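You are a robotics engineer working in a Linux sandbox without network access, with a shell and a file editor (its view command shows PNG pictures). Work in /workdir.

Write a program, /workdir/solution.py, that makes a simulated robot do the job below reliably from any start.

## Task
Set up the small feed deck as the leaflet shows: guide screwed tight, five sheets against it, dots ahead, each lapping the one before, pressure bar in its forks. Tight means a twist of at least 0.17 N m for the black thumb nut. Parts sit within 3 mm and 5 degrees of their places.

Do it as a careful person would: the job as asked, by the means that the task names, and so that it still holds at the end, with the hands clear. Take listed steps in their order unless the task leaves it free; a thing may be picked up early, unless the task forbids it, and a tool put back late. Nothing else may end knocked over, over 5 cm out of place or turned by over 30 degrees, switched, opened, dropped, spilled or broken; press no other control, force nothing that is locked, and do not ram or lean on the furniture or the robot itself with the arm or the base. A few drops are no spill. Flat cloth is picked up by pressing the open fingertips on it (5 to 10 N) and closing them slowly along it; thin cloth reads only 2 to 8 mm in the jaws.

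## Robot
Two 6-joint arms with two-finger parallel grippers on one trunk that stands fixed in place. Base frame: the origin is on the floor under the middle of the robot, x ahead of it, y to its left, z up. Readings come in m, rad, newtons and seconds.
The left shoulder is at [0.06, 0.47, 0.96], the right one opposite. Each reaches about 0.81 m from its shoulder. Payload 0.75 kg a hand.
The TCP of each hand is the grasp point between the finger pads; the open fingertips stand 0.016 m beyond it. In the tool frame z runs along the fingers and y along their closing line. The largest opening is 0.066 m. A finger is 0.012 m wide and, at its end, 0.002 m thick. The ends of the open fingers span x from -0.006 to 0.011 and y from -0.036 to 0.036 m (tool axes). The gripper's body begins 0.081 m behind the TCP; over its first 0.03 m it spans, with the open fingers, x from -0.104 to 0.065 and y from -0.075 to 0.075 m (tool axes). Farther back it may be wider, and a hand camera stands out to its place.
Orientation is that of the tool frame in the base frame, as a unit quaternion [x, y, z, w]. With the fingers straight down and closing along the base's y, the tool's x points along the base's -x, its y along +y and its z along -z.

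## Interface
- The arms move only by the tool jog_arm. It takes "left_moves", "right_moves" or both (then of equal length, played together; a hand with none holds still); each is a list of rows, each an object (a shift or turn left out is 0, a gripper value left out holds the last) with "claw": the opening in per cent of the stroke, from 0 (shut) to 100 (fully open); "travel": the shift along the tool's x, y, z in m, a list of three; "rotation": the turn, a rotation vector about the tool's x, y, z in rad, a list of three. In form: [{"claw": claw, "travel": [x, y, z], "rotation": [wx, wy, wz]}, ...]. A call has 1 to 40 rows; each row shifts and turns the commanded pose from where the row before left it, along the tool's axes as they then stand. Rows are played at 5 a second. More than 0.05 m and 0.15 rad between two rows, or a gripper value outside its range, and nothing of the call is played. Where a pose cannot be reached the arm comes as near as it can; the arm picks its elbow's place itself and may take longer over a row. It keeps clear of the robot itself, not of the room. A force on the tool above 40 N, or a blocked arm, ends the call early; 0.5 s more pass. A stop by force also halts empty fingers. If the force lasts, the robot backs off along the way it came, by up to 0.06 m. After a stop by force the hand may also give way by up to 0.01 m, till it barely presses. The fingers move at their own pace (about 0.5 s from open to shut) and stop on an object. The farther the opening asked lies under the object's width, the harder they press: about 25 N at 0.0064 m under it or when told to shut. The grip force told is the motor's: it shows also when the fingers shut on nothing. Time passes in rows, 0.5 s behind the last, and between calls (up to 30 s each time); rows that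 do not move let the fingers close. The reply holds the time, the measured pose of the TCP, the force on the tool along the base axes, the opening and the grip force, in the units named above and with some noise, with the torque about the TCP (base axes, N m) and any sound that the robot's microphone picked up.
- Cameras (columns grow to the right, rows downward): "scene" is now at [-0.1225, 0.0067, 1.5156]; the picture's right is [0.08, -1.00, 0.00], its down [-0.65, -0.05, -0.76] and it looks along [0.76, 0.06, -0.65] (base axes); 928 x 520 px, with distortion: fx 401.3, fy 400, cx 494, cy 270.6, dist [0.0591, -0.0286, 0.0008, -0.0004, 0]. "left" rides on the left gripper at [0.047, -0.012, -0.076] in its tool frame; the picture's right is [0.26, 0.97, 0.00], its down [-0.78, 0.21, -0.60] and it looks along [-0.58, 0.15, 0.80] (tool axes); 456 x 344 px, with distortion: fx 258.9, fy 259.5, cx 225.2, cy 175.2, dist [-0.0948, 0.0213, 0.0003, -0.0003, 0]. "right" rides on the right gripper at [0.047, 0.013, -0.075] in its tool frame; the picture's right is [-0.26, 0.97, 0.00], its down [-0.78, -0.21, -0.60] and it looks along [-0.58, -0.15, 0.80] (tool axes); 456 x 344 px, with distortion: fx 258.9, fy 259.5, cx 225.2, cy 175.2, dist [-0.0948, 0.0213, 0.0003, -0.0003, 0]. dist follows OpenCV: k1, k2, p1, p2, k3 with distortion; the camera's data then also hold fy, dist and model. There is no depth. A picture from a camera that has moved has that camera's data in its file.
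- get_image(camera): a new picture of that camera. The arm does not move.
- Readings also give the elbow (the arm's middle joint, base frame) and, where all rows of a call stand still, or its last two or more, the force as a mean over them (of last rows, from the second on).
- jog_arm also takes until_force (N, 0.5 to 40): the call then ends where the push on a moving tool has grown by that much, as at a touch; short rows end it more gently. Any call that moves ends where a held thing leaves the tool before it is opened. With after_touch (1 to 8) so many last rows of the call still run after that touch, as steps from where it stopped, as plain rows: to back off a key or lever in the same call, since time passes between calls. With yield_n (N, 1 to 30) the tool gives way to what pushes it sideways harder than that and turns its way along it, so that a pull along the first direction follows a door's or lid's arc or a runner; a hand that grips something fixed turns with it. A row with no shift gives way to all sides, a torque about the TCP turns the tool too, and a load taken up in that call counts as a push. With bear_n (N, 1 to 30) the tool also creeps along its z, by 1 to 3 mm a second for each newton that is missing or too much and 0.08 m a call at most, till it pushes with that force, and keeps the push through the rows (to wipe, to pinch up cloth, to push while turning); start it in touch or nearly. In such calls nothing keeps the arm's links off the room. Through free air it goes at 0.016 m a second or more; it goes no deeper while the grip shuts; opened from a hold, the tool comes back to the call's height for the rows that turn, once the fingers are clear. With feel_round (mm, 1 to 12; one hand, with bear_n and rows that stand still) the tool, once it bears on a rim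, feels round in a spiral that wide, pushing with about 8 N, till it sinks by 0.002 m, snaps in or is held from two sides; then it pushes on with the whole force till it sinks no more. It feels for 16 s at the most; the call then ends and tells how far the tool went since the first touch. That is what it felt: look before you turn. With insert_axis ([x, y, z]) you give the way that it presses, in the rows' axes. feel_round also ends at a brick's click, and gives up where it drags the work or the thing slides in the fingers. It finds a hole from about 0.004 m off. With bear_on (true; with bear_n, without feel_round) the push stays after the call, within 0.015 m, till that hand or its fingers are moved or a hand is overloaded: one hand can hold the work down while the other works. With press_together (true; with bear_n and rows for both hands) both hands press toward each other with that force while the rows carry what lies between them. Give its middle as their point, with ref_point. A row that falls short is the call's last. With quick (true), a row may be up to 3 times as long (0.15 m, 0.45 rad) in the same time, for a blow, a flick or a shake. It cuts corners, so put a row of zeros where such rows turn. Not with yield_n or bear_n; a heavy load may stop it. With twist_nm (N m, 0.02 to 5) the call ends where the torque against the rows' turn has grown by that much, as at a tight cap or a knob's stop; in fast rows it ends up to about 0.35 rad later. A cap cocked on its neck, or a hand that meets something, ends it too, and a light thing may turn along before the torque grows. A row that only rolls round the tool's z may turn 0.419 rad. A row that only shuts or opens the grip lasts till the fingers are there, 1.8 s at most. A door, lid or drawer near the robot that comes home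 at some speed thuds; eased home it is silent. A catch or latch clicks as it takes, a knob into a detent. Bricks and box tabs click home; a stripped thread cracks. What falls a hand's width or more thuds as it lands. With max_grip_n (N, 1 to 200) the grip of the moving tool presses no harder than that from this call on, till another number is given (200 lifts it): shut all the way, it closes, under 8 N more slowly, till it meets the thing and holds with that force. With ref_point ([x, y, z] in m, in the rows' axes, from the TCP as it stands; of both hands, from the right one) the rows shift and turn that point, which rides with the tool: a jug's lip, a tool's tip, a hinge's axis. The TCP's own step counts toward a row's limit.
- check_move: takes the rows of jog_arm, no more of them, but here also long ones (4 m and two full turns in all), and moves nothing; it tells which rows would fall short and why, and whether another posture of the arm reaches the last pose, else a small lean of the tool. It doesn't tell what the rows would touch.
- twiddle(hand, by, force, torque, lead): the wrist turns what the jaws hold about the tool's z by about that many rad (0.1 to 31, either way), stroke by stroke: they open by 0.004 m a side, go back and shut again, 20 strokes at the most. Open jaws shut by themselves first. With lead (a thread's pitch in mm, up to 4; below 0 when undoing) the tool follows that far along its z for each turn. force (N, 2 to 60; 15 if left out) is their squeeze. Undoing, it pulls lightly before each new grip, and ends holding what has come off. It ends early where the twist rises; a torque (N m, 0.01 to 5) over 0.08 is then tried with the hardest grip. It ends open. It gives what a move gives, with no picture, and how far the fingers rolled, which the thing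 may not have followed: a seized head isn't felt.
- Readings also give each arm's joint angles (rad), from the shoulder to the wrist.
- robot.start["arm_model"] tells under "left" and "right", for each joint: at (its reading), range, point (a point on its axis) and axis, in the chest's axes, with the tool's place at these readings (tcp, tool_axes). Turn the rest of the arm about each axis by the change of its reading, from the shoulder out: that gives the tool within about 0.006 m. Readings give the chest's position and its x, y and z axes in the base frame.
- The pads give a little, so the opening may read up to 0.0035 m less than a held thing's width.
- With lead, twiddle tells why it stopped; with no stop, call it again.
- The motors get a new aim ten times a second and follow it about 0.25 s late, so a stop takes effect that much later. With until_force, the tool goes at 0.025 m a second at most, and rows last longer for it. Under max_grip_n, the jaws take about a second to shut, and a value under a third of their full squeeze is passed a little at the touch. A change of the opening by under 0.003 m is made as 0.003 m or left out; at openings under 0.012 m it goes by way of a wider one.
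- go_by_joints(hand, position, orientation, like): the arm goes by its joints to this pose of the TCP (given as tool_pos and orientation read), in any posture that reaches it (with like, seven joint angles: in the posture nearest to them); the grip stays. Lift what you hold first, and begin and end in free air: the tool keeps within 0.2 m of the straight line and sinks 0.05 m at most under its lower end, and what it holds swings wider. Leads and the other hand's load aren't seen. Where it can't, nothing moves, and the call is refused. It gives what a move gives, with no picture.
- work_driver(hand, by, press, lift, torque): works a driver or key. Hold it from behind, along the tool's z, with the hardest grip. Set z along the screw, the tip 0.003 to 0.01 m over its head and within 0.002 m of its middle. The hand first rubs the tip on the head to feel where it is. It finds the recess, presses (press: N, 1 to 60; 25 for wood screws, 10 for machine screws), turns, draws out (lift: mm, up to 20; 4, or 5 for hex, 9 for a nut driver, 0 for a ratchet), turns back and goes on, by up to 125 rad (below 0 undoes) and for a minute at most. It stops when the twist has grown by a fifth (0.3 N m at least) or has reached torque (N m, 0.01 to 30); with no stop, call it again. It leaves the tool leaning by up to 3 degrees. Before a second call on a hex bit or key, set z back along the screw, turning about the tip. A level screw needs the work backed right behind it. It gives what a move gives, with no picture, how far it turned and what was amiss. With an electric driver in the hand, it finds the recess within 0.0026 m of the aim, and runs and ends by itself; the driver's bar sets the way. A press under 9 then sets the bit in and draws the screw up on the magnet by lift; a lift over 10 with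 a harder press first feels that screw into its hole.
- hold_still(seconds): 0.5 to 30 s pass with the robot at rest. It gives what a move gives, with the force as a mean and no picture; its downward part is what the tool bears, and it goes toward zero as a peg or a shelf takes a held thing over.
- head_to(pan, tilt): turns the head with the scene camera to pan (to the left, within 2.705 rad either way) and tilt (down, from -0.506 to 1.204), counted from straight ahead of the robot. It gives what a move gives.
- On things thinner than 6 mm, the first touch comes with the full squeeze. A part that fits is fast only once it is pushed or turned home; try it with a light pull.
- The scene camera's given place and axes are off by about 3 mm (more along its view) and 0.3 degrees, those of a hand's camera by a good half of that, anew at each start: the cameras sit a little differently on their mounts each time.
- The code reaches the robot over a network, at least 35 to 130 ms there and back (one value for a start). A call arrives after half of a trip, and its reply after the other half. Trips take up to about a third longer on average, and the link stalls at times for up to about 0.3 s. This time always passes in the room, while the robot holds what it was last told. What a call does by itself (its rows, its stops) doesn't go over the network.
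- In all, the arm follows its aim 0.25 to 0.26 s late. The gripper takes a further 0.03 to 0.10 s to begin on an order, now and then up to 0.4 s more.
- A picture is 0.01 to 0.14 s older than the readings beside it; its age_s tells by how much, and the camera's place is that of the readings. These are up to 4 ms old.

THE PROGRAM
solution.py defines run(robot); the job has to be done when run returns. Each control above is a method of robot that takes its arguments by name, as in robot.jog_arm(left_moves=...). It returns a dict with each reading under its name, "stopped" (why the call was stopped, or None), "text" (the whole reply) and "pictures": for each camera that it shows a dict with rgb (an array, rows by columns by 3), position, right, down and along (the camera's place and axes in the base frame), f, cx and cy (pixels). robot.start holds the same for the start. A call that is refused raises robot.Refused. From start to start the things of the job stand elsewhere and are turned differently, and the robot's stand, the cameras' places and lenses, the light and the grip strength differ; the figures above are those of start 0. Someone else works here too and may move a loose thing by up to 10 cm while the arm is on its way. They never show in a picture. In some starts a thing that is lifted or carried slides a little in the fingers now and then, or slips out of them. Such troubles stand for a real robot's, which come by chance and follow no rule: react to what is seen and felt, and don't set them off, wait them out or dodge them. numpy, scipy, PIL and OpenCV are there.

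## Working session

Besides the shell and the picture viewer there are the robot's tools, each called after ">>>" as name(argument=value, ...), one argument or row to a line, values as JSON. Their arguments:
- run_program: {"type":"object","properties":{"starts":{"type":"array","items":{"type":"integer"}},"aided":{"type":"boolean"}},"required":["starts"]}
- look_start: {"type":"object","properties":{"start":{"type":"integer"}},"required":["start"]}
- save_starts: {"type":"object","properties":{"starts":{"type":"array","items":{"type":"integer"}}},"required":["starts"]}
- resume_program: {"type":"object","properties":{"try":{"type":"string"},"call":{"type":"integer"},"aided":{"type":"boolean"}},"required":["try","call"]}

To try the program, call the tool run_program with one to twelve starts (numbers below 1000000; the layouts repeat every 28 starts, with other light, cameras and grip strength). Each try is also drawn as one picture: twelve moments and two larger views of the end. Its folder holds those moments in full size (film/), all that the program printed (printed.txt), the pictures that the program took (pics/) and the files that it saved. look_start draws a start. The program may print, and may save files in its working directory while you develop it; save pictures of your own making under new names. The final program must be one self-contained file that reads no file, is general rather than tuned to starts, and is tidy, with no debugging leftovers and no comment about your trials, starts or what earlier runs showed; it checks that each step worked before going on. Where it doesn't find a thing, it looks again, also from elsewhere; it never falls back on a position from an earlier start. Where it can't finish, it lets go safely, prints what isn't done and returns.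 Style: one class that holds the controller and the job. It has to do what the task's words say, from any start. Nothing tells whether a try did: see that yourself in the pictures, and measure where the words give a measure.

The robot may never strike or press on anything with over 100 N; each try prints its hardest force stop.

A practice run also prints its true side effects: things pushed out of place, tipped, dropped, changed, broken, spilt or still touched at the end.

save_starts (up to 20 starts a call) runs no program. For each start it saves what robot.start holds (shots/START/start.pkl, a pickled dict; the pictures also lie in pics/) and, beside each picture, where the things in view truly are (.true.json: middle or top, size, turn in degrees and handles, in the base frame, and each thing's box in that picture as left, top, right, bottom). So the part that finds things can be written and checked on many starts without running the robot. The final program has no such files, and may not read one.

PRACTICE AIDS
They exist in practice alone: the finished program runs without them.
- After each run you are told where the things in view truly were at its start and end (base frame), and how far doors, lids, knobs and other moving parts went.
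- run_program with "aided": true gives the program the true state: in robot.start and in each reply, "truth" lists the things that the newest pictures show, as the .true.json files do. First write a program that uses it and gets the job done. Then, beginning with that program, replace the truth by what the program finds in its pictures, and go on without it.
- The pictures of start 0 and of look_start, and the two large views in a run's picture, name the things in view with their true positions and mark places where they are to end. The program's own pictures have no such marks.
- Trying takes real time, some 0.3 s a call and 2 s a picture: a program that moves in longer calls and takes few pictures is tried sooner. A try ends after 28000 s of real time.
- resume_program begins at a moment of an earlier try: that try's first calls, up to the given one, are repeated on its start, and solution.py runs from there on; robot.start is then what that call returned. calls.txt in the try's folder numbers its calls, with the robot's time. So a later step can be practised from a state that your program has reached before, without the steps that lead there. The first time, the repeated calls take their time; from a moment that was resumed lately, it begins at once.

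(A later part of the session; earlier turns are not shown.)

```bash
cd /workdir && cat job1.py
```

```text
# ---------------------------------------------------------------- what the readings miss

# The error of an arm: its joints' offsets, a shift and turn of its base, a shift of the tool,
# and a shift and turn that hold only near the present posture.
ERROR_SIZES = np.array([0.012, 0.015, 0.015, 0.05, 0.05, 0.05] + [0.007] * 3 + [0.005] * 3 + [0.001] * 3
                       + [0.0007] * 3 + [0.003] * 3)

# The doubt in a camera's aim (rad) up to which the deck is matched without a search.
SURE_AIM = 0.015

# Views from which an arm learns its errors: the tool's height (m), and its swing, pitch and roll (rad).
CALIBRATION_VIEWS = ((0.2, 0, 0, 0), (0.14, 0.5, 0.3, 0), (0.16, -0.5, -0.1, 0.15), (0.14, 0, 0.2, -0.25))


def error_slopes(pose):
    """How the errors other than the joints' shift and turn the tool."""
    eye, zero = np.eye(3), np.zeros((3, 3))
    lever = np.cross(eye, pose[:3, 3] - [0.45, 0, 0.78]).T
    return np.block([[eye, lever, pose[:3, :3], eye, zero], [zero, eye, zero, zero, eye]])


def true_of(arm, read):
    pose, _ = forward(arm.side, joints_for(arm.side, read) + arm.error[:6])
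    return nudged(pose, error_slopes(pose) @ arm.error[6:], pose[:3, 3])


def as_mounted(arm, pose):
    return nudged(pose, -error_slopes(pose) @ arm.error[6:], pose[:3, 3])


def joints_to(arm, target):
    """The joint readings at which the tool truly stands at the target, or as near as it reaches."""
    return joints_for(arm.side, drawn_in(arm.side, as_mounted(arm, target), WRIST_REACH + 0.005)) - arm.error[:6]


def strain(arm, tool):
    """The cost of a pose for an arm, which grows toward the end of its reach and near the robot's own plate."""
    if np.linalg.norm(wrist_of(arm.side, tool)) > WRIST_REACH + 0.04:
        return np.inf
    pose = as_mounted(arm, tool)
    reach, joints = np.linalg.norm(wrist_of(arm.side, pose)), joints_for(arm.side, pose) - arm.error[:6]
    if reach > WRIST_REACH or np.any(joints < JOINT_LOW) or np.any(joints > JOINT_HIGH):
        return np.inf
    room = distances([ARM_PLATE], carry(forward(arm.side, joints)[0], OPEN_HAND)).min() if tool[0, 3] < 0.33 else 1
    return (max(reach - 0.565, 0) / 0.025) ** 2 + max(abs(joints[5]) - 2, 0) + (max(0.022 - room, 0) / 0.005) ** 2


class FeedDeckJob:
    """Controls both arms and sets up the feed deck."""

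    def __init__(self, robot):
        self.robot = robot
        self.arms = [self.new_arm('left', -1), self.new_arm('right', 1)]
        self.deck = None
        self.parts, self.stands = [], []
        self.setbacks = 0
        self.chance = np.random.default_rng(0)

    def new_arm(self, name, side):
        start = self.robot.start
        read = self.reading(start, name)
        mount = inverse(read) @ make_view(start['pictures'][name]).pose
        return SimpleNamespace(name=name, side=side, read=read, aim=read, tool=read, given_mount=mount, mount=mount,
                               width=start[name + '_gripper_width'], angles=start[name + '_joint angles'],
                               parked=False, aim_known=False, held=None, grip=None, grip_width=None, origin=None,
                               lead=np.zeros(6), error=np.zeros(len(ERROR_SIZES)), doubt=np.diag(ERROR_SIZES ** 2))

    # ------------------------------------------------------------ readings

    @staticmethod
    def reading(reply, name):
        return frame(reply[name + '_tool_pos'], Rotation.from_quat(reply[name + '_orientation']).as_matrix())

    def note(self, arm, read):
        """Takes in a new reading of the tool's pose; what was known only of the old posture fades."""
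        step = gap(arm.read, read)
        fade = np.ones(len(ERROR_SIZES))
        fade[-6:] = np.exp(-(np.linalg.norm(step[:3]) + 0.2 * np.linalg.norm(step[3:])) / 0.2)
        arm.error = arm.error * fade
        arm.doubt = arm.doubt * np.outer(fade, fade) + np.diag((1 - fade ** 2) * ERROR_SIZES ** 2)
        arm.read, arm.tool = read, true_of(arm, read)
        if arm.held:
            arm.held.pose = arm.tool @ inverse(arm.grip)

    def take_in(self, arm, reply):
        self.note(arm, self.reading(reply, arm.name))
        arm.width, arm.angles = reply[arm.name + '_gripper_width'], reply[arm.name + '_joint angles']
        return reply

    @staticmethod
    def holds(arm, kind):
        return max(kind.width - 0.0045, 0.0008) < arm.width < kind.width + 0.004

    # ------------------------------------------------------------ moving

    def play(self, arm, aims, **options):
        """Takes the commanded pose through these poses; a number among them is an opening."""
        rows, start = [], arm.tool
        for aim in aims:
            if np.isscalar(aim):
                rows.append({'claw': float(np.clip(100 * aim / FULL_OPENING, 0, 100))})
                continue
            for pose in between(arm.aim, aim, 0.049, 0.148):
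                step = inverse(arm.aim) @ pose
                rows.append({'travel': step[:3, 3].tolist(), 'rotation': turn_of(step).tolist()})
                arm.aim = pose
        for first in range(0, len(rows), 40):
            reply = self.take_in(arm, self.robot.jog_arm(**{arm.name + '_moves': rows[first:first + 40]}, **options))
            if reply['stopped']:
                self.forget_aim(arm)
                break
            if 'out of reach' in reply['text']:
                arm.aim, arm.aim_known = forward(arm.side, joints_for(arm.side, arm.read) + arm.lead)[0], False
        if arm.held and not self.holds(arm, arm.held.kind):
            part, arm.held, back = arm.held, None, gap(arm.tool, start)[:2]
            part.lost, part.trail = True, unit(back) * min(np.linalg.norm(back), 0.08)
            raise RuntimeError('the %s slipped out of the fingers' % part.kind.name)
        return reply

    @staticmethod
    def forget_aim(arm):
        """After a stop the commanded pose is about where the tool is, and known only roughly."""
        arm.aim, arm.lead, arm.aim_known = arm.read, np.zeros(6), False

    def renew_aim(self, arm):
        """Sets the commanded pose anew. Needs free air."""
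        aim = forward(arm.side, joints_for(arm.side, arm.read) + SAG)[0]
        try:
            self.take_in(arm, self.robot.go_by_joints(
                hand=arm.name, position=aim[:3, 3].tolist(), like=list(arm.angles),
                orientation=Rotation.from_matrix(aim[:3, :3]).as_quat().tolist()))
        except self.robot.Refused:
            return
        arm.aim, arm.lead, arm.aim_known = aim, SAG, True

    def steer(self, arm, path, **options):
        """Goes through joint readings, leading each joint by the play that its friction gives it."""
        arm.parked = False
        start = joints = joints_for(arm.side, arm.read)
        way, aims = np.zeros(6), []
        for wanted in path:
            if not np.isscalar(wanted):
                moving = np.abs(wanted - joints) * JOINT_LEVER > 0.3 * MM
                way, joints = np.where(moving, np.sign(wanted - joints), way), np.where(moving, wanted, joints)
                wanted = forward(arm.side, wanted + arm.lead + way * JOINT_PLAY)[0]
            aims.append(wanted)
        return self.play(arm, aims, **options), start, way

    def glide(self, arm, path, **options):
        """Steers through free air, and learns where the middle of each joint's play now lies."""
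        reply, start, way = self.steer(arm, path, **options)
        if reply['stopped']:
            raise RuntimeError('the %s arm was stopped: %s' % (arm.name, reply['stopped']))
        miss = gap(arm.read, arm.aim)
        if np.linalg.norm(miss[:3]) > 0.06 or np.linalg.norm(miss[3:]) > 0.25:
            self.forget_aim(arm)
            raise RuntimeError('the %s arm did not follow' % arm.name)
        joints = joints_for(arm.side, arm.read)
        off = joints_for(arm.side, arm.aim) - joints - arm.lead
        slid = np.clip(way * (joints - start) / JOINT_PLAY - 0.2, 0, 0.8)
        arm.lead = arm.lead + np.where(np.abs(off) > JOINT_PLAY, 0.8 * (off - np.sign(off) * JOINT_PLAY),
                                       slid * (off - way * JOINT_PLAY))
        return reply

    def follow(self, arm, poses, **options):
        return self.glide(arm, [pose if np.isscalar(pose) else joints_to(arm, pose) for pose in poses], **options)

    def go(self, arm, target, pace=0.035, **options):
        return self.follow(arm, between(arm.tool, target, pace), **options)

    def correction(self, arm, target, weights):
        """Joint readings that mend the tool's error with little movement of the stiffest joints."""
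        joints = joints_for(arm.side, arm.read)
        slopes = forward(arm.side, joints)[1] * weights[:, None]
        miss, cost = gap(arm.tool, target) * weights, (8 * JOINT_PLAY * JOINT_LEVER) ** 2
        step = np.linalg.solve(slopes.T @ slopes + np.diag(cost), slopes.T @ miss)
        cost = np.where(np.abs(step) * JOINT_LEVER > 0.4 * MM, cost, 1e3)
        return joints + np.linalg.solve(slopes.T @ slopes + np.diag(cost), slopes.T @ miss)

    def settle(self, arm, target, level=0.7, height=1.0, yaw=1.0, tries=8):
        """Corrects the tool's pose till it is within these limits (mm and degrees); level may be a pair for x and y."""
        weights = 0.7 * MM / np.r_[np.r_[level * np.ones(2), height] * MM, np.radians([1.2, 1.2, yaw])]
        for attempt in range(tries + 1):
            miss = gap(arm.tool, target) * weights / (0.7 * MM)
            if max(np.hypot(*miss[:2]), abs(miss[2]), np.hypot(*miss[3:5]), abs(miss[5])) < 1 + 0.06 * attempt:
                return True
            if attempt < tries:
                self.glide(arm, [self.correction(arm, target, weights)])
        return False

    def reach(self, arm, target, *limits):
        """Settles the tool at a target that it has to get to."""
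        lead = arm.lead
        if not self.settle(arm, target, *limits, tries=10) and np.linalg.norm(gap(arm.tool, target)[:3]) > 3 * MM:
            arm.lead = lead
            self.steer(arm, [joints_for(arm.side, arm.read)])
            raise RuntimeError('the %s hand does not get where it should' % arm.name)

    def stir(self, arm, radius, twist, turns=3):
        """Circles the tool level from the wrist, out to a radius and back, while it twists to and fro."""
        joints = joints_for(arm.side, arm.read)
        slopes = forward(arm.side, joints)[1][[0, 1, 5], 3:]
        shares = np.linspace(0, 1, 9 * turns + 1)[1:]
        reach, angles = radius * np.abs(np.sin(np.pi * shares)) ** 0.7, 2 * np.pi * turns * shares
        steps = np.c_[reach * np.cos(angles), reach * np.sin(angles), twist * np.sin(1.67 * angles)]
        steps[-1] = 0
        self.steer(arm, [joints + np.r_[0, 0, 0, np.linalg.solve(slopes, step)] for step in steps])

    def travel(self, arm, target):
        """Goes up, across and down to a pose, with the other arm out of the way."""
        for other in self.arms:
            if other is not arm and not other.parked:
                self.park(other)
        self.cross(arm, target)

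    def route(self, arm, target, height):
        """The poses of a way up, across at this height or above, and down."""
        stops = [shifted(pose, UP * max(self.ground() + height - pose[2, 3], 0)) for pose in (arm.tool, target)]
        first, last = (np.r_[pose[:3, 3], joints_to(arm, pose)] for pose in stops)
        stops[1:1] = [frame(stop[:3], forward(arm.side, stop[3:])[0][:3, :3])
                      for stop in np.linspace(first, last, int(np.abs(last - first)[[3, 8]].sum() / 1.7) + 2)[1:-1]]
        across = [pose for start, end in zip(stops, stops[1:]) for pose in between(start, end, 0.03)]
        return between(arm.tool, stops[0], 0.025), [stops[0]] + across, between(stops[-1], target, 0.025)

    def cross(self, arm, target):
        """Goes up, across and down to a pose; what the hand holds is carried no higher than it must be."""
        step, heights, points = gap(arm.tool, target), [0.125], hand_points(arm.width)[0]
        if np.linalg.norm(step[:2]) < 0.015 and np.linalg.norm(step[3:]) < 0.15:
            heights = [0.0]
        elif arm.held:
            heights = np.arange(0.06, 0.17, 0.012)
            points = np.vstack([points, carry(inverse(arm.grip), outline_of(arm.held.solids, 15 * MM))])
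        for height in heights:
            up, across, down = self.route(arm, target, height)
            if all(distances(self.obstacles(arm.held), carry(pose, points)).min() > 0.032 for pose in across):
                break
        if not arm.aim_known:
            self.follow(arm, up)
            self.renew_aim(arm)
            up = []
        self.follow(arm, up + across + down)

    def park(self, arm):
        self.cross(arm, frame([0.3, -0.52 * arm.side, 1.08], DOWN))
        arm.parked = True

    def ground(self):
        return TABLE_HEIGHT if self.deck is None else self.deck[2, 3]

    # ------------------------------------------------------------ looking

    def look(self, arm):
        """A picture from the hand's camera, with the pose that this camera truly has."""
        view = make_view(self.robot.get_image(camera=arm.name)['pictures'][arm.name])
        self.note(arm, view.pose @ inverse(arm.given_mount))
        view.pose = arm.tool @ arm.mount
        hide_fingers(view, arm.mount, arm.width)
        return view

    def bodies(self, but=None):
        """The board, the stands of the sheets, and the parts whose places are known."""
        parts = [(part.solids, part.pose) for part in self.parts if part is not but and not part.lost]
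        return [(BOARD, self.deck)] + self.stands + parts

    def scenery(self):
        return [(LEAFLET[0], self.deck @ LEAFLET[1]), ARM_PLATE]

    def obstacles(self, but=None):
        if self.deck is None:
            return []
        return [(DECK, self.deck)] + self.scenery() + self.bodies(but)

    def match_deck(self, view, pivot, spread, angle):
        """Lays the deck onto a picture from a camera whose aim is in doubt by this angle.

        Most of its edges run along the feed and also fit when shifted that way, so in much doubt shifts are tried.
        """
        deck = [(DECK, self.deck)] + [(part.solids, part.pose) for part in self.parts if part.landmark]
        others = self.scenery() + self.bodies()
        if angle <= SURE_AIM:
            return fit_edges(view, deck, others, pivot, spread, (7, 4, 2.5, 2), along=True)
        fits = []
        for shift in np.outer([0, -0.015, 0.015, -0.03, 0.03], self.deck[:3, 0]):
            moved, rest = ([(solids, shifted(pose, shift)) for solids, pose in group] for group in (deck, others))
            aim = search_aim(view, moved, rest, min(3 * angle, 0.15))
            step = np.r_[shift + np.cross(aim, pivot + shift - view.pose[:3, 3]), aim]
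            fits.append(fit_edges(view, deck, others, pivot, spread, (12, 10, 8, 6, 4, 2.5, 2), step=step, along=True))
            if fits[-1].share > 0.85:
                break
        return max(fits, key=lambda fit: fit.share - 0.002 * fit.step @ np.linalg.solve(spread, fit.step))

    def locate_hand(self, arm, view):
        """Corrects the arm's errors by how the deck lies in a picture of its camera; gives the share of it that fits.

        Where the deck does not show, it has been moved or is covered; every other attempt assumes the second.
        """
        pivot = arm.tool[:3, 3]
        slopes = np.c_[forward(arm.side, joints_for(arm.side, arm.tool))[1], error_slopes(arm.tool)]
        spread = slopes @ arm.doubt @ slopes.T
        angle = max(np.sqrt(np.trace(spread[3:, 3:])), np.sqrt(np.trace(spread[:3, :3])) / 0.3)
        fit = self.match_deck(view, pivot, spread, angle)
        if fit.share < 0.33 and len(fit.good) > 150 and angle <= SURE_AIM and self.setbacks % 2 == 0:
            raise RuntimeError('the deck is not where it should be')
        if fit.share < 0.58 or fit.count < 30:
            return 0.0
        gain = arm.doubt @ slopes.T @ np.linalg.inv(spread)
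        wanted, before = inverse(nudged(np.eye(4), fit.step, pivot)) @ arm.tool, arm.error
        for _ in range(3):
            arm.error = before + gain @ (gap(true_of(arm, arm.read), wanted) + slopes @ (arm.error - before))
        arm.doubt = arm.doubt - gain @ (spread - fit.spread) @ gain.T
        self.note(arm, arm.read)
        view.pose = arm.tool @ arm.mount
        return fit.share

    def viewpoint(self, arm, point, height, swing=0.0, pitch=0.0, roll=0.0):
        """A pose with the tool this high over the board from which the hand's camera sees a point."""
        way = point - shoulder_of(arm.side)
        axes = tool_axes(np.arctan2(way[1], way[0]) + swing, pitch, roll)
        along, offset = axes @ arm.mount[:3, 2], axes @ arm.mount[:3, 3]
        eye = point + along * (self.ground() + height + offset[2] - point[2]) / along[2]
        pose = drawn_in(arm.side, frame(eye - offset, axes), WRIST_REACH - 0.01)
        return shifted(pose, UP * max(PLATE_TOP + 0.05 - pose[2, 3], 0) * (pose[0, 3] < PLATE_FRONT + 0.13))

    def observe(self, point, height=0.125, swing=0.0):
        """A picture of a point from the nearer hand; the one that is out already counts as a little nearer."""
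        arm = min(self.arms, key=lambda arm: np.linalg.norm(point - shoulder_of(arm.side)) + 0.1 * arm.parked)
        poses = [self.viewpoint(arm, point, height, swing + more) for more in (0, 0.5, -0.5, 1.0, -1.0)]
        beside = point[None] - [0.035, 0, 0.01]
        self.travel(arm, min(poses, key=lambda pose: screened([ARM_PLATE], (pose @ arm.mount)[:3, 3], beside)[0]))
        view = self.look(arm)
        self.locate_hand(arm, view)
        return view

    def calibrate(self, arm):
        """Learns where the camera sits on the hand, and how the arm's readings err, from views of the deck."""
        arm.error, arm.doubt = np.zeros(len(ERROR_SIZES)), np.diag(ERROR_SIZES ** 2)
        shots, mounts, shares = [], [arm.given_mount], []
        middle = carry(self.deck, [0.01, 0, BED * MM])
        for height, swing, pitch, roll in np.roll(CALIBRATION_VIEWS, self.setbacks, 0):
            self.travel(arm, self.viewpoint(arm, middle, height, swing * arm.side, pitch, roll * arm.side))
            self.take_in(arm, self.robot.hold_still(seconds=0.5))
            shots.append(make_view(self.robot.get_image(camera=arm.name)['pictures'][arm.name]))
            mounts.append(inverse(arm.read) @ shots[-1].pose)
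        arm.given_mount = nudged(mounts[0], np.mean([gap(mounts[0], mount) for mount in mounts], 0), mounts[0][:3, 3])
        arm.mount = mount_from_fingers(shots, arm.given_mount)
        for view in shots:
            self.note(arm, view.pose @ inverse(arm.given_mount))
            view.pose = arm.tool @ arm.mount
            hide_fingers(view, arm.mount, arm.width)
            shares.append(self.locate_hand(arm, view))
        if np.median(shares) < 0.74 - 0.03 * self.setbacks:
            raise RuntimeError('the %s hand could not make out the deck' % arm.name)

    def overview(self, pan=0.0, tilt=0.95):
        """A picture from the head with both arms out of the way."""
        for arm in self.arms:
            if not arm.parked:
                self.park(arm)
        self.robot.head_to(pan=pan, tilt=tilt)
        return make_view(self.robot.get_image(camera='scene')['pictures']['scene'])

    def deck_in(self, view):
        """The pose of the deck in a picture from the head, or None. Once it is known, its height stays."""
        known, best = [] if self.deck is None else [self.deck], (0, None)
        found = search_level(view, DECK, frame([0.48, 0, self.ground()]), [], (0.2, 0.3),
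                             np.radians([0, -5, 5, -10, 10]), width=2.0)
        for pose in known + likeliest(found, 3):
            fit = fit_edges(view, [(DECK, pose)], [(BOARD, pose)] + self.parts_on_deck(pose), pose[:3, 3],
                            spread_of(20, 0.1 if known else 15, 0.2, 4), (5, 4, 3, 2, 2), 6 * MM, along=True)
            if fit.share > 0.45 and fit.count > 1.05 * best[0]:
                pose = nudged(pose, fit.step, pose[:3, 3])
                best = fit.count, frame(pose[:3, 3], about('z', yaw_of(pose)))
        return best[1]

    def on_deck(self, part):
        """Whether a part lies on the deck, or was last seen there."""
        return (part.pose is not None and part.pose[2, 3] > self.ground() + 0.03
                and distances([(DECK_BLOCK, self.deck)], part.pose[None, :3, 3])[0] < 0.05)

    def parts_on_deck(self, deck):
        return [(part.solids, deck @ inverse(self.deck) @ part.pose)
                for part in filter(self.on_deck, self.parts) if not part.lost]

    def find_deck(self):
        """Finds the deck from the head, if need be with the head turned; what lies on a shifted deck goes along."""
        for pan, tilt in ((0.0, 0.95), (0.2, 0.85), (-0.2, 1.05)):
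            view = self.overview(pan, tilt)
            deck = self.deck_in(view)
            if deck is None:
                continue
            if self.deck is None:
                self.deck = deck
            elif np.linalg.norm(gap(self.deck, deck)[:2]) > 5 * MM or abs(gap(self.deck, deck)[5]) > 0.02:
                deck[2, 3] = self.ground()
                for part in list(filter(self.on_deck, self.parts)):
                    part.pose = deck @ inverse(self.deck) @ part.pose
                self.deck = deck
                for arm in self.arms:
                    arm.doubt = arm.doubt + np.diag(ERROR_SIZES ** 2 * (np.arange(len(ERROR_SIZES)) >= 6))
            return view
        raise RuntimeError('the deck was not found')
```

```bash
cd /workdir && sed -n 1,270p job2.py
```

```text
    # ------------------------------------------------------------ finding the parts

    def shown_edges(self, part, view):
        """Points on those edges of the deck and the other parts that a picture truly shows."""
        edges = expected_edges(view, [(DECK, self.deck)] + self.bodies(part)[1:], [(BOARD, self.deck)], 2 * MM)
        if len(edges.points) == 0:
            return edges.points
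        offsets, sureness = find_edges(view, edges, 2)
        return edges.points[(sureness > 0.5) & (np.abs(offsets) < 1.2)]

    def fit_part(self, part, view, pose, spread, reaches, shown=np.zeros((0, 3))):
        """The pose near a given one at which a part fits a picture best, and how well.

        It must not stand steeply, its ends must show too, and the shown edges of other things must not lie behind it.
        """
        fit = fit_edges(view, [(part.solids, pose)], self.obstacles(part), pose[:3, 3], spread, reaches, 2 * MM)
        pose = nudged(pose, fit.step, pose[:3, 3])
        found = SimpleNamespace(pose=without_roll(pose) if part.kind is KINDS.bar else pose, share=0.0, score=0.0)
        if fit.count >= 20 and found.pose[2, 2] > 0.9:
            crosswise = fit.good[np.abs(fit.edges.tangents @ pose[:3, 0]) < 0.7]
            behind = max(screened([(part.solids, found.pose)], view.pose[:3, 3], shown).sum() - 0.15 * len(fit.good), 0)
            found.share = min(fit.count / (len(fit.good) + behind), (crosswise.sum() + 6) / (len(crosswise) + 6) + 0.2)
            found.score = fit.count - 0.3 * (len(fit.good) - fit.count) - behind
        return found

    def let_down(self, part, pose):
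        """How a part would lie on the things under it at the place and heading of a pose."""
        axes, below = about('z', yaw_of(pose)), [(DECK, self.deck)] + self.bodies(part)
        underside, weight = underside_of(part.solids), outline_of(part.solids, 5 * MM).mean(0)
        for _ in range(2):
            offsets = underside @ axes.T
            tops = tops_under(below, np.r_[pose[:2, 3], self.ground()] + offsets)
            height, *slopes = linprog([1, *(axes @ weight)[:2]], -np.c_[np.ones(len(offsets)), offsets[:, :2]],
                                      offsets[:, 2] - tops, bounds=[(None, None), (-0.6, 0.6), (-0.6, 0.6)]).x
            axes = turn(np.arctan([slopes[1], -slopes[0], 0])) @ axes
            if np.hypot(*slopes) < 0.15:
                break
        return frame([*pose[:2, 3], height], axes)

    def resting(self, part, pose, view):
        """How a part that a picture shows at this pose would lie on the things under it."""
        sight = pose[:3, 3] - view.pose[:3, 3]
        for _ in range(2):
            rest = self.let_down(part, pose)
            pose = frame(pose[:3, 3] + sight * (rest[2, 3] - pose[2, 3]) / sight[2], rest[:3, :3])
        return pose

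    def spot(self, part, view, guesses, least):
        """Takes the pose of a part from the best of some guesses, the first by preference, if a picture bears it out.

        Poses that look much the same are tried too; of these, one that is like the last known pose counts for more.
        """
        mates = [other.pose[:3, 3] for other in self.parts
                 if other is not part and other.kind is part.kind and not other.lost]
        guesses = [guess for guess in guesses if all(np.linalg.norm(guess[:3, 3] - mate) > 8 * MM for mate in mates)]
        if not guesses:
            return False
        near, shown = is_near(view, guesses[0]), self.shown_edges(part, view)
        usual = spread_of(4, 0.5, 0.3, 1) if part.kind.round else spread_of(4, 2, 2 if near else 0.7, 3)

        def fit_from(pose):
            spread = usual if is_level(pose) else spread_of(4, 2, 5, 3)
            return self.fit_part(part, view, pose, spread, (7, 5, 3, 2, 2) if near else (3, 2.5, 2, 2), shown)

        def worth(fit):
            step = np.ones(6) if part.pose is None else gap(part.pose, fit.pose)
            like = 1 + 0.08 * (abs(step[5]) < 1) + 0.08 * (np.linalg.norm(step[:2]) < 0.025)
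            return fit.score * fit.share ** 2 * like

        fits = [fit_from(guess) for guess in guesses]
        best = max(fits, key=lambda fit: (fit.share >= least, fit.score * (1.05 if fit is fits[0] else 1)))
        for _ in range(3 if part.kind.twins and part.solids is part.kind.solids else 0):
            twin = max((fit_from(best.pose @ twin) for twin in part.kind.twins), key=worth)
            if worth(twin) <= worth(best) or twin.share < part.kind.shows + CLEARLY:
                break
            best = twin
        rest = self.resting(part, best.pose, view)
        if abs(rest[2, 3] - best.pose[2, 3]) < 4 * MM:
            rested = self.fit_part(part, view, rest, spread_of(3, 0.3, 0.3, 2), (4, 3, 2, 2), shown)
            best = rested if rested.share > best.share - 0.05 else best
        if best.share >= least:
            part.pose, part.lost = best.pose, False
        return best.share >= least

    def recognise(self, part, view):
        """Whether a picture from a hand shows a part about where it is thought to lie; notes where exactly."""
        found = search_level(view, part.solids, part.pose, self.obstacles(part), (0.015, 0.015),
                             np.radians([0] if part.kind.round else (0, -3, 3)))
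        part.lost = not self.spot(part, view, [part.pose] + likeliest(found, 1), part.kind.shows)
        return not part.lost

    def scan(self, part, view, middle, span, yaws):
        """Guesses for a part that lies on the bare board within a span of a point, turned by one of these degrees."""
        pose = self.deck @ part.kind.lying
        pose[:2, 3] = middle[:2]
        taken = [(DECK_BLOCK, self.deck)] + self.scenery() + self.bodies(part)[1:] + part.decoys
        yaws = np.radians([0] if part.kind.round else yaws)
        return likeliest(search_level(view, part.solids, pose, [(BOARD, self.deck)], span, yaws, taken), 4)

    def toss(self, part, view, last, level, yaw):
        """Guesses for a part that fell about this far (m and rad) from a pose or from the trail that led there."""
        found = []
        for x, y, angle in self.chance.normal(size=(300 if part.kind.round else 1000, 3)) * (level, level, yaw):
            step = np.r_[(x, y) + self.chance.random() * part.trail, 0, 0, 0, angle]
            pose = self.let_down(part, nudged(last, step, last[:3, 3]))
            found += search_level(view, part.solids, pose, self.obstacles(part), (0.01, 0.01), [0],
                                  self.scenery() + part.decoys, 4.5 if is_near(view, last) else 1.5)
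        return likeliest(found, 8)

    def outlooks(self, part):
        """Pictures that may show a lost part, with guesses for it: first round where it last was, then all over."""
        head, last, turns = self.overview(), part.pose, np.arange(-44, 45, 4)
        if last is not None:
            point, known = np.r_[last[:2, 3] + part.trail / 2, self.ground() + 0.02], [last, part.goal]
            turns = turns + np.degrees(yaw_of(inverse(self.deck) @ last))
            for near in (False, True):
                view = self.observe(point, 0.16) if near else head
                yield view, (known + self.scan(part, view, point, (0.12, 0.12), turns)
                             + self.toss(part, view, last, 0.03, 0.2))
            yield head, self.toss(part, head, last, 0.07, 0.6)
        yield head, self.scan(part, head, self.deck[:3, 3], WHOLE_BOARD, (0, -4, 4))
        for point in [carry(self.deck, [x, y, 0]) for y in (-0.24, 0.24, -0.36) for x in (-0.09, 0.1)]:
            view = self.observe(point, 0.16)
            yield view, self.scan(part, view, point, (0.12, 0.12), turns)
        yield head, self.scan(part, head, self.deck[:3, 3], WHOLE_BOARD, np.arange(-88, 89, 5))

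    def lies_open(self, part, view):
        """Whether other things leave most of a part in view; a few edges that peep out prove nothing."""
        outline = carry(shifted(part.pose, 2 * MM * UP), outline_of(part.solids, 5 * MM))
        return screened(self.obstacles(part), view.pose[:3, 3], outline).mean() < 0.4

    def search(self, part):
        """Looks for a lost part from the head and from the hands, and makes sure of it from near.

        One that turns out not to have moved is elusive: the hand over it cannot be relied on to see it.
        """
        part.solids, part.decoys, last = part.kind.solids, [], part.pose
        for view, guesses in self.outlooks(part):
            rested = [self.resting(part, guess, view) for guess in guesses]
            if self.spot(part, view, guesses + rested, part.kind.shows + 0.08):
                seen = part.pose
                for swing in (0, 0.5):
                    part.pose, part.lost = last, True
                    view = self.observe(seen[:3, 3], swing=swing)
                    part.pose = seen
                    if self.recognise(part, view) and self.lies_open(part, view):
                        part.elusive = last is not None and np.linalg.norm(gap(last, part.pose)[:3]) < 5 * MM
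                        part.trail = np.zeros(2)
                        return
                part.pose, part.lost = last, True
                part.decoys.append((NUT, shifted(seen, -7 * MM * UP)))
        raise RuntimeError('the %s was not found' % part.kind.name)

    def survey(self):
        """Finds the deck and what parts the head can see, and calibrates both hands."""
        self.deck, self.parts, self.stands = None, [], []
        view = self.find_deck()
        for kind, count in ((KINDS.sheet, 5), (KINDS.bar, 1), (KINDS.guide, 1), (KINDS.nut, 2)):
            for _ in range(count):
                part = SimpleNamespace(kind=kind, solids=kind.solids, pose=None, home=None, goal=None, task=None,
                                       lost=True, elusive=False, placed=False, landmark=False, turns=0.0,
                                       trail=np.zeros(2), decoys=[], bad_grips=[], slides=[])
                self.parts.append(part)
                guesses = self.scan(part, view, self.deck[:3, 3], WHOLE_BOARD, (0, -4, 4))
                self.spot(part, view, guesses, kind.shows + CLEARLY)
        self.stands = [(STAND, frame([*part.pose[:2, 3], self.ground()], self.deck[:3, :3]))
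                       for part in self.parts if part.kind is KINDS.sheet and not part.lost]
        for arm in self.arms:
            self.calibrate(arm)

    def lies_at(self, part, place):
        """Looks, from up to three sides, whether a part that is thought to be near a place lies within its limits.

        One that was seen there before, or has been tried often, is given a little more room; and one picture alone
        is not believed when it shows the former far off.
        """
        miss = gap(place, part.pose)
        if np.linalg.norm(miss[:3]) > 0.013 or np.linalg.norm(miss[3:5 if part.kind.round else 6]) > 0.2:
            return False
        misses, excess, room = [], np.inf, min(1 + 0.2 * part.placed + 0.06 * self.setbacks, 1.35)
        part.solids, part.pose = part.kind.fitted, place
        for swing in (0, 0.5, -0.5):
            part.lost = False
            if not self.recognise(part, self.observe(part.pose[:3, 3], swing=swing)):
                continue
            if part.placed and swing == 0 and misfit(part.kind, part.pose, place) > 2:
                part.pose = place
                continue
            misses.append(gap(place, part.pose))
            part.pose = nudged(place, np.mean(misses, 0), place[:3, 3])
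            excess = misfit(part.kind, part.pose, place) / room
            if excess < 1 or excess > 2.5 or len(misses) > 1:
                break
        part.lost, part.placed = not misses, excess < 1
        part.solids = part.kind.fitted if part.placed else part.kind.solids
        if part.lost:
            raise RuntimeError('the %s is not to be seen at its place' % part.kind.name)
        return part.placed

    def confirm(self, part, place):
        part.pose = place
        if not self.lies_at(part, place):
            raise RuntimeError('the %s does not lie at its place' % part.kind.name)

    # ------------------------------------------------------------ planning

    def clear(self, tool, opening, part, pose):
        """Whether the hand keeps off all things, with the part at this pose."""
        points, margins = hand_points(opening)
        itself = [] if any(arm.held is part for arm in self.arms) else [(part.solids, pose)]
        return bool(np.all(distances(self.obstacles(part) + itself, carry(tool, points)) > margins))

    def cheapest(self, arm, part, grip, poses, opening):
        """Of some poses of a part, each with its cost, the best at which an arm can hold it by a grip."""
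        priced = [(cost + strain(arm, pose @ grip), pose) for cost, pose in poses]
        for cost, pose in sorted(priced, key=lambda pair: pair[0]):
            if cost < np.inf and self.clear(pose @ grip, opening, part, pose):
                return cost, pose
        return np.inf, None

    def plan_move(self, part, pose, place):
        """The best arm and grip that take a part from a pose to a place."""
        kind, best = part.kind, SimpleNamespace(cost=np.inf)
        starts = [(cost, pose @ way) for cost, way in kind.ways]
        ends = [(cost, place @ way) for cost, way in kind.releases]
        for cost, grip in sorted(kind.grips, key=lambda pair: pair[0]):
            cost += sum(2.0 for bad in part.bad_grips if np.linalg.norm(gap(bad, grip)[:3]) < 5 * MM)
            for arm in self.arms:
                if cost >= best.cost:
                    break
                first, start = self.cheapest(arm, part, grip, starts, kind.opening)
                if cost + first < best.cost:
                    second, end = self.cheapest(arm, part, grip, ends, kind.release)
                    if cost + first + second < best.cost:
                        best = SimpleNamespace(cost=cost + first + second, arm=arm, grip=grip, start=start, end=end,
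                                               place=place, staged=False)
        return best

    def plan(self, part, place):
        """The first move on a part's way to its place: straight there, or to a stage where it is gripped anew."""
        best = self.plan_move(part, part.pose, place)
        if part.kind is KINDS.guide and not is_level(part.pose):
            best.cost += 3 * STAGING_COST
        for stage in [self.deck @ stage for stage in part.kind.stages]:
            outline = carry(stage, outline_of(part.solids, 10 * MM))
            if best.cost > STAGING_COST and distances(self.bodies(part)[1:], outline).min() > 4 * MM:
                first = self.plan_move(part, part.pose, stage)
                first.cost += STAGING_COST
                first.cost += self.plan_move(part, stage, place).cost if first.cost < best.cost else 0
                if first.cost < best.cost:
                    best, first.staged = first, True
        return best

    def part_of(self, task):
        return next((part for part in self.parts if part.task == task), None)

    def part_for(self, task, kind, place):
        """The part for a task, found if lost. Till one is on the deck, it is the spare one easiest to bring there."""
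        part = self.part_of(task)
        if part and part.lost:
            self.search(part)
        if not (part and self.on_deck(part)):
            spare = [part for part in self.parts if part.kind is kind and part.task in (None, task)]
            chosen = spare[0]
            if len(spare) > 1:
                chosen = min(spare, key=lambda part: 1e6 if part.lost else self.plan(part, place).cost)
            for part in spare:
                part.task = task if part is chosen else None
        part = self.part_of(task)
```

```bash
cd /workdir && sed -n 271,520p job2.py
```

```text
        part.goal = place
        if part.lost:
            self.search(part)
        return part

    # ------------------------------------------------------------ picking up and putting down

    def set_opening(self, arm, opening, **options):
        return self.play(arm, [opening], **options)

    def grasp(self, arm, kind, press=0.0):
        """Shuts the fingers on a part, pressed down by so much; else the command is eased, so that the hand stays."""
        if press > 0:
            self.steer(arm, [joints_to(arm, shifted(arm.tool, -press * UP))])
            self.set_opening(arm, kind.shut, max_grip_n=kind.force)
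        else:
            self.steer(arm, [joints_for(arm.side, arm.read), kind.shut], max_grip_n=kind.force)
        return self.holds(arm, kind)

    def vantage(self, tool, part):
        """A pose above a grip from which the hand's camera sees what it grips."""
        pose = shifted(tool, 0.05 * (UP - 0.8 * tool[:3, 2] * [1, 1, 0]))
        free = self.clear(shifted(pose, -0.01 * UP), FULL_OPENING, part, part.pose)
        return pose if free else shifted(tool, 0.05 * UP)

    def let_go(self, arm, opening):
        """Opens the fingers, draws them up and opens them all the way."""
        arm.held = None
        self.set_opening(arm, opening)
        free = shifted(arm.tool, 0.02 * way_out(arm.tool))
        above = shifted(free, 0.03 * UP)
        self.follow(arm, between(arm.tool, free, 0.007) + between(free, above, 0.012) + [FULL_OPENING])

    def come_down(self, arm, part, grip, opening, watch=True):
        """Takes the empty hand, with this opening, down to its pose at a part; it watches that the part stays there."""
        for height, pace in ((18, 0.02), (3, 0.007)):
            above = shifted(part.pose @ grip, height * MM * way_out(part.pose @ grip))
            self.follow(arm, [opening] + between(arm.tool, above, pace))
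            if height > 10:
                self.settle(arm, above, 1.5, 3, 1.5, tries=4)
            if watch:
                spread = spread_of(1.5, 0.3 if part.kind.round else 1.5, 0.3, 0.7)
                found = self.fit_part(part, self.look(arm), part.pose, spread, (5, 3, 2, 2))
                if found.share > part.kind.shows - 0.1:
                    part.pose = found.pose
                elif not part.elusive:
                    part.lost = True
                    raise RuntimeError('the %s is no longer under the hand' % part.kind.name)
        self.reach(arm, part.pose @ grip, 1.0, 0.8, 1.0)

    def pick(self, part, plan):
        """Looks at a part from just above, grips and lifts it; gives False where it lies too far off for the plan."""
        arm, kind, way = plan.arm, part.kind, inverse(part.pose) @ plan.start
        grip = way @ plan.grip
        self.travel(arm, self.vantage(part.pose @ grip, part))
        view = self.look(arm)
        self.locate_hand(arm, view)
        part.lost = not (self.recognise(part, view) or part.elusive)
        if part.lost:
            raise RuntimeError('the %s is not where it should be' % kind.name)
        if misfit(kind, part.pose @ way, plan.start) > 2.5:
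            return False
        part.bad_grips.append(plan.grip)
        self.come_down(arm, part, grip, kind.opening)
        spare = carry(inverse(part.pose) @ arm.tool, hand_points(kind.opening)[0])[:, 2].min()
        part.elusive = False
        if not self.grasp(arm, kind, spare + 1.2 * MM if kind is KINDS.sheet and spare > 0 else 0.0):
            part.lost = True
            raise RuntimeError('the %s was not between the fingers' % kind.name)
        part.bad_grips.pop()
        part.home = part.pose if part.home is None else part.home
        part.pose, part.placed = part.pose @ way, False
        arm.held, arm.grip, arm.origin = part, inverse(part.pose) @ arm.tool, (part.pose, arm.tool)
        self.go(arm, shifted(arm.tool, 0.025 * UP), 0.008)
        arm.grip_width = arm.width
        return True

    def check_hold(self, arm):
        """Finds where the held part now sits in the fingers, and where the hand truly is."""
        part, view = arm.held, self.look(arm)
        self.locate_hand(arm, view)
        axes, pivot = np.kron(np.eye(2), part.pose[:3, :3]), carry(arm.tool, PAD)
        play, slide = (axes @ np.diag((np.array(sizes) * np.repeat([MM, np.pi / 180], 3)) ** 2) @ axes.T
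                       for sizes in (part.kind.play, np.maximum(part.kind.play, (5, 0, 5, 0, 8, 0))))
        usual, slid = (fit_edges(view, [(part.solids, part.pose)], self.obstacles(part), pivot, spread, reaches, 2 * MM)
                       for spread, reaches in ((play, (6, 4, 3, 2, 2)), (slide, (22, 16, 12, 8, 5, 3, 2, 2))))
        fit = slid if slid.share > usual.share + 0.15 and slid.count > max(usual.count, 60) else usual
        if fit.count >= 15:
            part.pose = nudged(part.pose, fit.step, pivot)
            arm.grip = inverse(part.pose) @ arm.tool

    def allow_for_slide(self, plan):
        """Chooses anew how to put the held part down, if it no longer sits in the fingers as planned."""
        arm, part, slide = plan.arm, plan.arm.held, gap(plan.grip, plan.arm.grip)
        size = max(np.linalg.norm(slide[:3]) / MM, np.degrees(np.linalg.norm(slide[3:])))
        if size > 2:
            ends = [(cost, plan.place @ way) for cost, way in part.kind.releases]
            cost, end = self.cheapest(arm, part, arm.grip, ends, part.kind.release)
            if cost < np.inf:
                plan.end, plan.grip = end, arm.grip
                self.travel(arm, shifted(end @ arm.grip, 0.032 * UP))
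            elif size > 5:
                raise RuntimeError('the %s sits askew in the fingers' % part.kind.name)

    @staticmethod
    def pried(arm, limit):
        """Whether the fingers stand farther apart than after the grip, by over this limit (mm)."""
        return arm.width > arm.grip_width + limit * MM

    def lower(self, arm, place, heights, level=0.8, yaw=0.5, prying=0.7):
        """Takes the held part down through these heights (mm) over a place; tells whether nothing held it up.

        A part that is held up stops the hand, or pries the fingers apart by more than prying (mm).
        """
        lead = arm.lead
        for height in heights:
            target = shifted(place @ arm.grip, height * MM * UP)
            for limits in ((level, 1.0, yaw), (3, 3, 2)):
                self.settle(arm, target, *limits, tries=2)
                short = np.linalg.norm(np.minimum(gap(arm.tool, target)[:3], (1, 1, 0))) > 4.5 * MM
                if not short:
                    break
            if short or self.pried(arm, prying):
                arm.lead = lead
                self.steer(arm, [joints_for(arm.side, arm.read)])
                return False
        return True

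    def insert(self, arm, place, heights, *limits):
        if not self.lower(arm, place, heights, *limits):
            raise RuntimeError('the %s is held up on its way down' % arm.held.kind.name)

    def put_down(self, arm, pose):
        """Lowers the held part to a pose, or till it meets what is under it, and lets go."""
        part = arm.held
        self.lower(arm, pose, (18, 12, 7, 3, 0.5), 1.2, 1.0)
        self.let_go(arm, part.kind.release)

    def set_tips(self, part, poses, way):
        """Takes the shut fingertips to the best of some priced poses from which they can go this way with a part.

        Gives the arm and the pose, or None for both.
        """
        options = [(cost + strain(arm, pose) + strain(arm, shifted(pose, way)), arm, pose)
                   for cost, pose in poses for arm in self.arms]
        for cost, arm, pose in sorted(options, key=lambda option: option[0]):
            if cost < np.inf and all(self.clear(shifted(pose, share * way), 0.0, part, shifted(part.pose, share * way))
                                     for share in (0, 0.25, 0.5, 0.75, 1)):
                self.travel(arm, self.vantage(pose, part))
                self.locate_hand(arm, self.look(arm))
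                self.come_down(arm, part, inverse(part.pose) @ pose, 0.0, watch=False)
                return arm, pose
        return None, None

    @staticmethod
    def tips_behind(part, way):
        """Priced poses of the shut fingertips just off the edge by which a part is pushed this way."""
        line, poses = frame(part.pose[:3, 3], about('z', np.arctan2(way[1], way[0]))), []
        outline = carry(inverse(line) @ part.pose, outline_of(part.solids, MM))
        for aside in (0, 0.018, -0.018):
            points = outline[np.abs(outline[:, 1] - aside) < 3 * MM]
            if len(points):
                rear = points[:, 0].min()
                edge = np.array([rear - PUSH_GAP, aside, points[points[:, 0] < rear + 1.5 * MM, 2].max()])
                for cost, tip in PUSH_TIPS:
                    low = carry(tip, SHUT_TIPS)
                    low = low[low[:, 2] < 0]
                    front = low[:, 0].max(), low[low[:, 0] > low[:, 0].max() - 0.5 * MM, 1].mean(), 0
                    poses.append((cost + 150 * abs(aside), line @ shifted(tip, edge - front)))
        return poses

    def shove(self, part, way):
        """Pushes a part by a level shift, with the shut fingertips at its edge; tells whether a hand got there."""
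        length = np.linalg.norm(way) + PUSH_GAP
        arm, start = self.set_tips(part, self.tips_behind(part, way), length * unit(way))
        if arm:
            for gone in np.r_[np.arange(length - 6 * MM, 3 * MM, -6 * MM)[::-1], length - 2.5 * MM, length - MM]:
                self.settle(arm, shifted(start, gone * unit(way)), 1.0, 0.8, 2, tries=3)
            self.settle(arm, shifted(start, length * unit(way)), 0.6, 1.2, 2, tries=2)
            self.go(arm, shifted(arm.tool, -3 * MM * unit(way)))
            self.let_go(arm, 0.0)
            part.pose = self.let_down(part, shifted(part.pose, way))
        return bool(arm)

    def drag(self, part, way):
        """Drags a part by a level shift under the shut fingertips; tells whether a hand got there."""
        top = frame([*part.pose[:2, 3], tops_under([(part.solids, part.pose)], part.pose[None, :3, 3])[0]])
        arm = self.set_tips(part, [(cost, top @ tip) for cost, tip in DRAG_TIPS], way + 0.01 * unit(way))[0]
        if arm:
            path = [arm.aim] * 8 + between(arm.aim, shifted(arm.aim, way + 0.01 * unit(way)), 0.003)
            self.play(arm, path, bear_n=4, insert_axis=(-UP @ arm.tool[:3, :3]).tolist())
            self.forget_aim(arm)
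            self.let_go(arm, 0.0)
            part.pose = self.let_down(part, shifted(part.pose, way))
        return bool(arm)

    def slides(self, part, start):
        """Poses to which a part can be slid without climbing or meeting another part, the nearer ones first."""
        outline, others = outline_of(part.solids, 5 * MM), self.bodies(part)[1 + len(self.stands):]

        def room(pose):
            return min(distances(others, carry(pose, outline)).min(), 6 * MM)

        headings = yaw_of(start) + np.radians([0, 90, 180, 270, 45, 135, 225, 315])
        ways = [(start, about('z', heading) @ [5 * MM, 0, 0]) for heading in headings]
        for count in range(1, 17):
            moves = [(pose, self.let_down(part, shifted(pose, step)), step) for pose, step in ways]
            ways = [(new, step) for old, new, step in moves
                    if new[2, 3] < old[2, 3] + 2.5 * MM and room(new) > room(old) - MM]
            if count % 4 == 0:
                yield from (pose for pose, _ in ways)

    def work_free(self, part, place):
        """Slides a part that no hand can grip to where one can; never twice the same way.

        On the deck it has to be pushed, since the belts hold it faster than fingertips on its top do.
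        """
        start = self.let_down(part, part.pose)
        for end in list(self.slides(part, start)):
            part.pose, way = end, gap(start, end)[:3] * [1, 1, 0]
            untried = all(np.linalg.norm(gap(end, old)[:2]) > 0.012 for old in part.slides)
            useful, part.pose = untried and self.plan(part, place).cost < np.inf, start
            if useful and (self.shove(part, way) or not self.on_deck(part) and self.drag(part, way)):
                part.slides.append(end)
                return

    def fetch(self, part, place):
        """Gets a part into the hand that can fit it, and holds it over its place."""
        for _ in range(5):
            plan = self.plan(part, place)
            if plan.cost == np.inf:
                self.work_free(part, place)
                part.lost = True
                raise RuntimeError('no hand can take the %s to its place' % part.kind.name)
            if not self.pick(part, plan):
                continue
            self.travel(plan.arm, shifted(plan.end @ plan.arm.grip, 0.032 * UP))
            self.check_hold(plan.arm)
            self.allow_for_slide(plan)
            if not plan.staged:
                return plan
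            self.put_down(plan.arm, plan.end)
            part.pose = plan.place
        raise RuntimeError('the %s could not be passed on' % part.kind.name)
```

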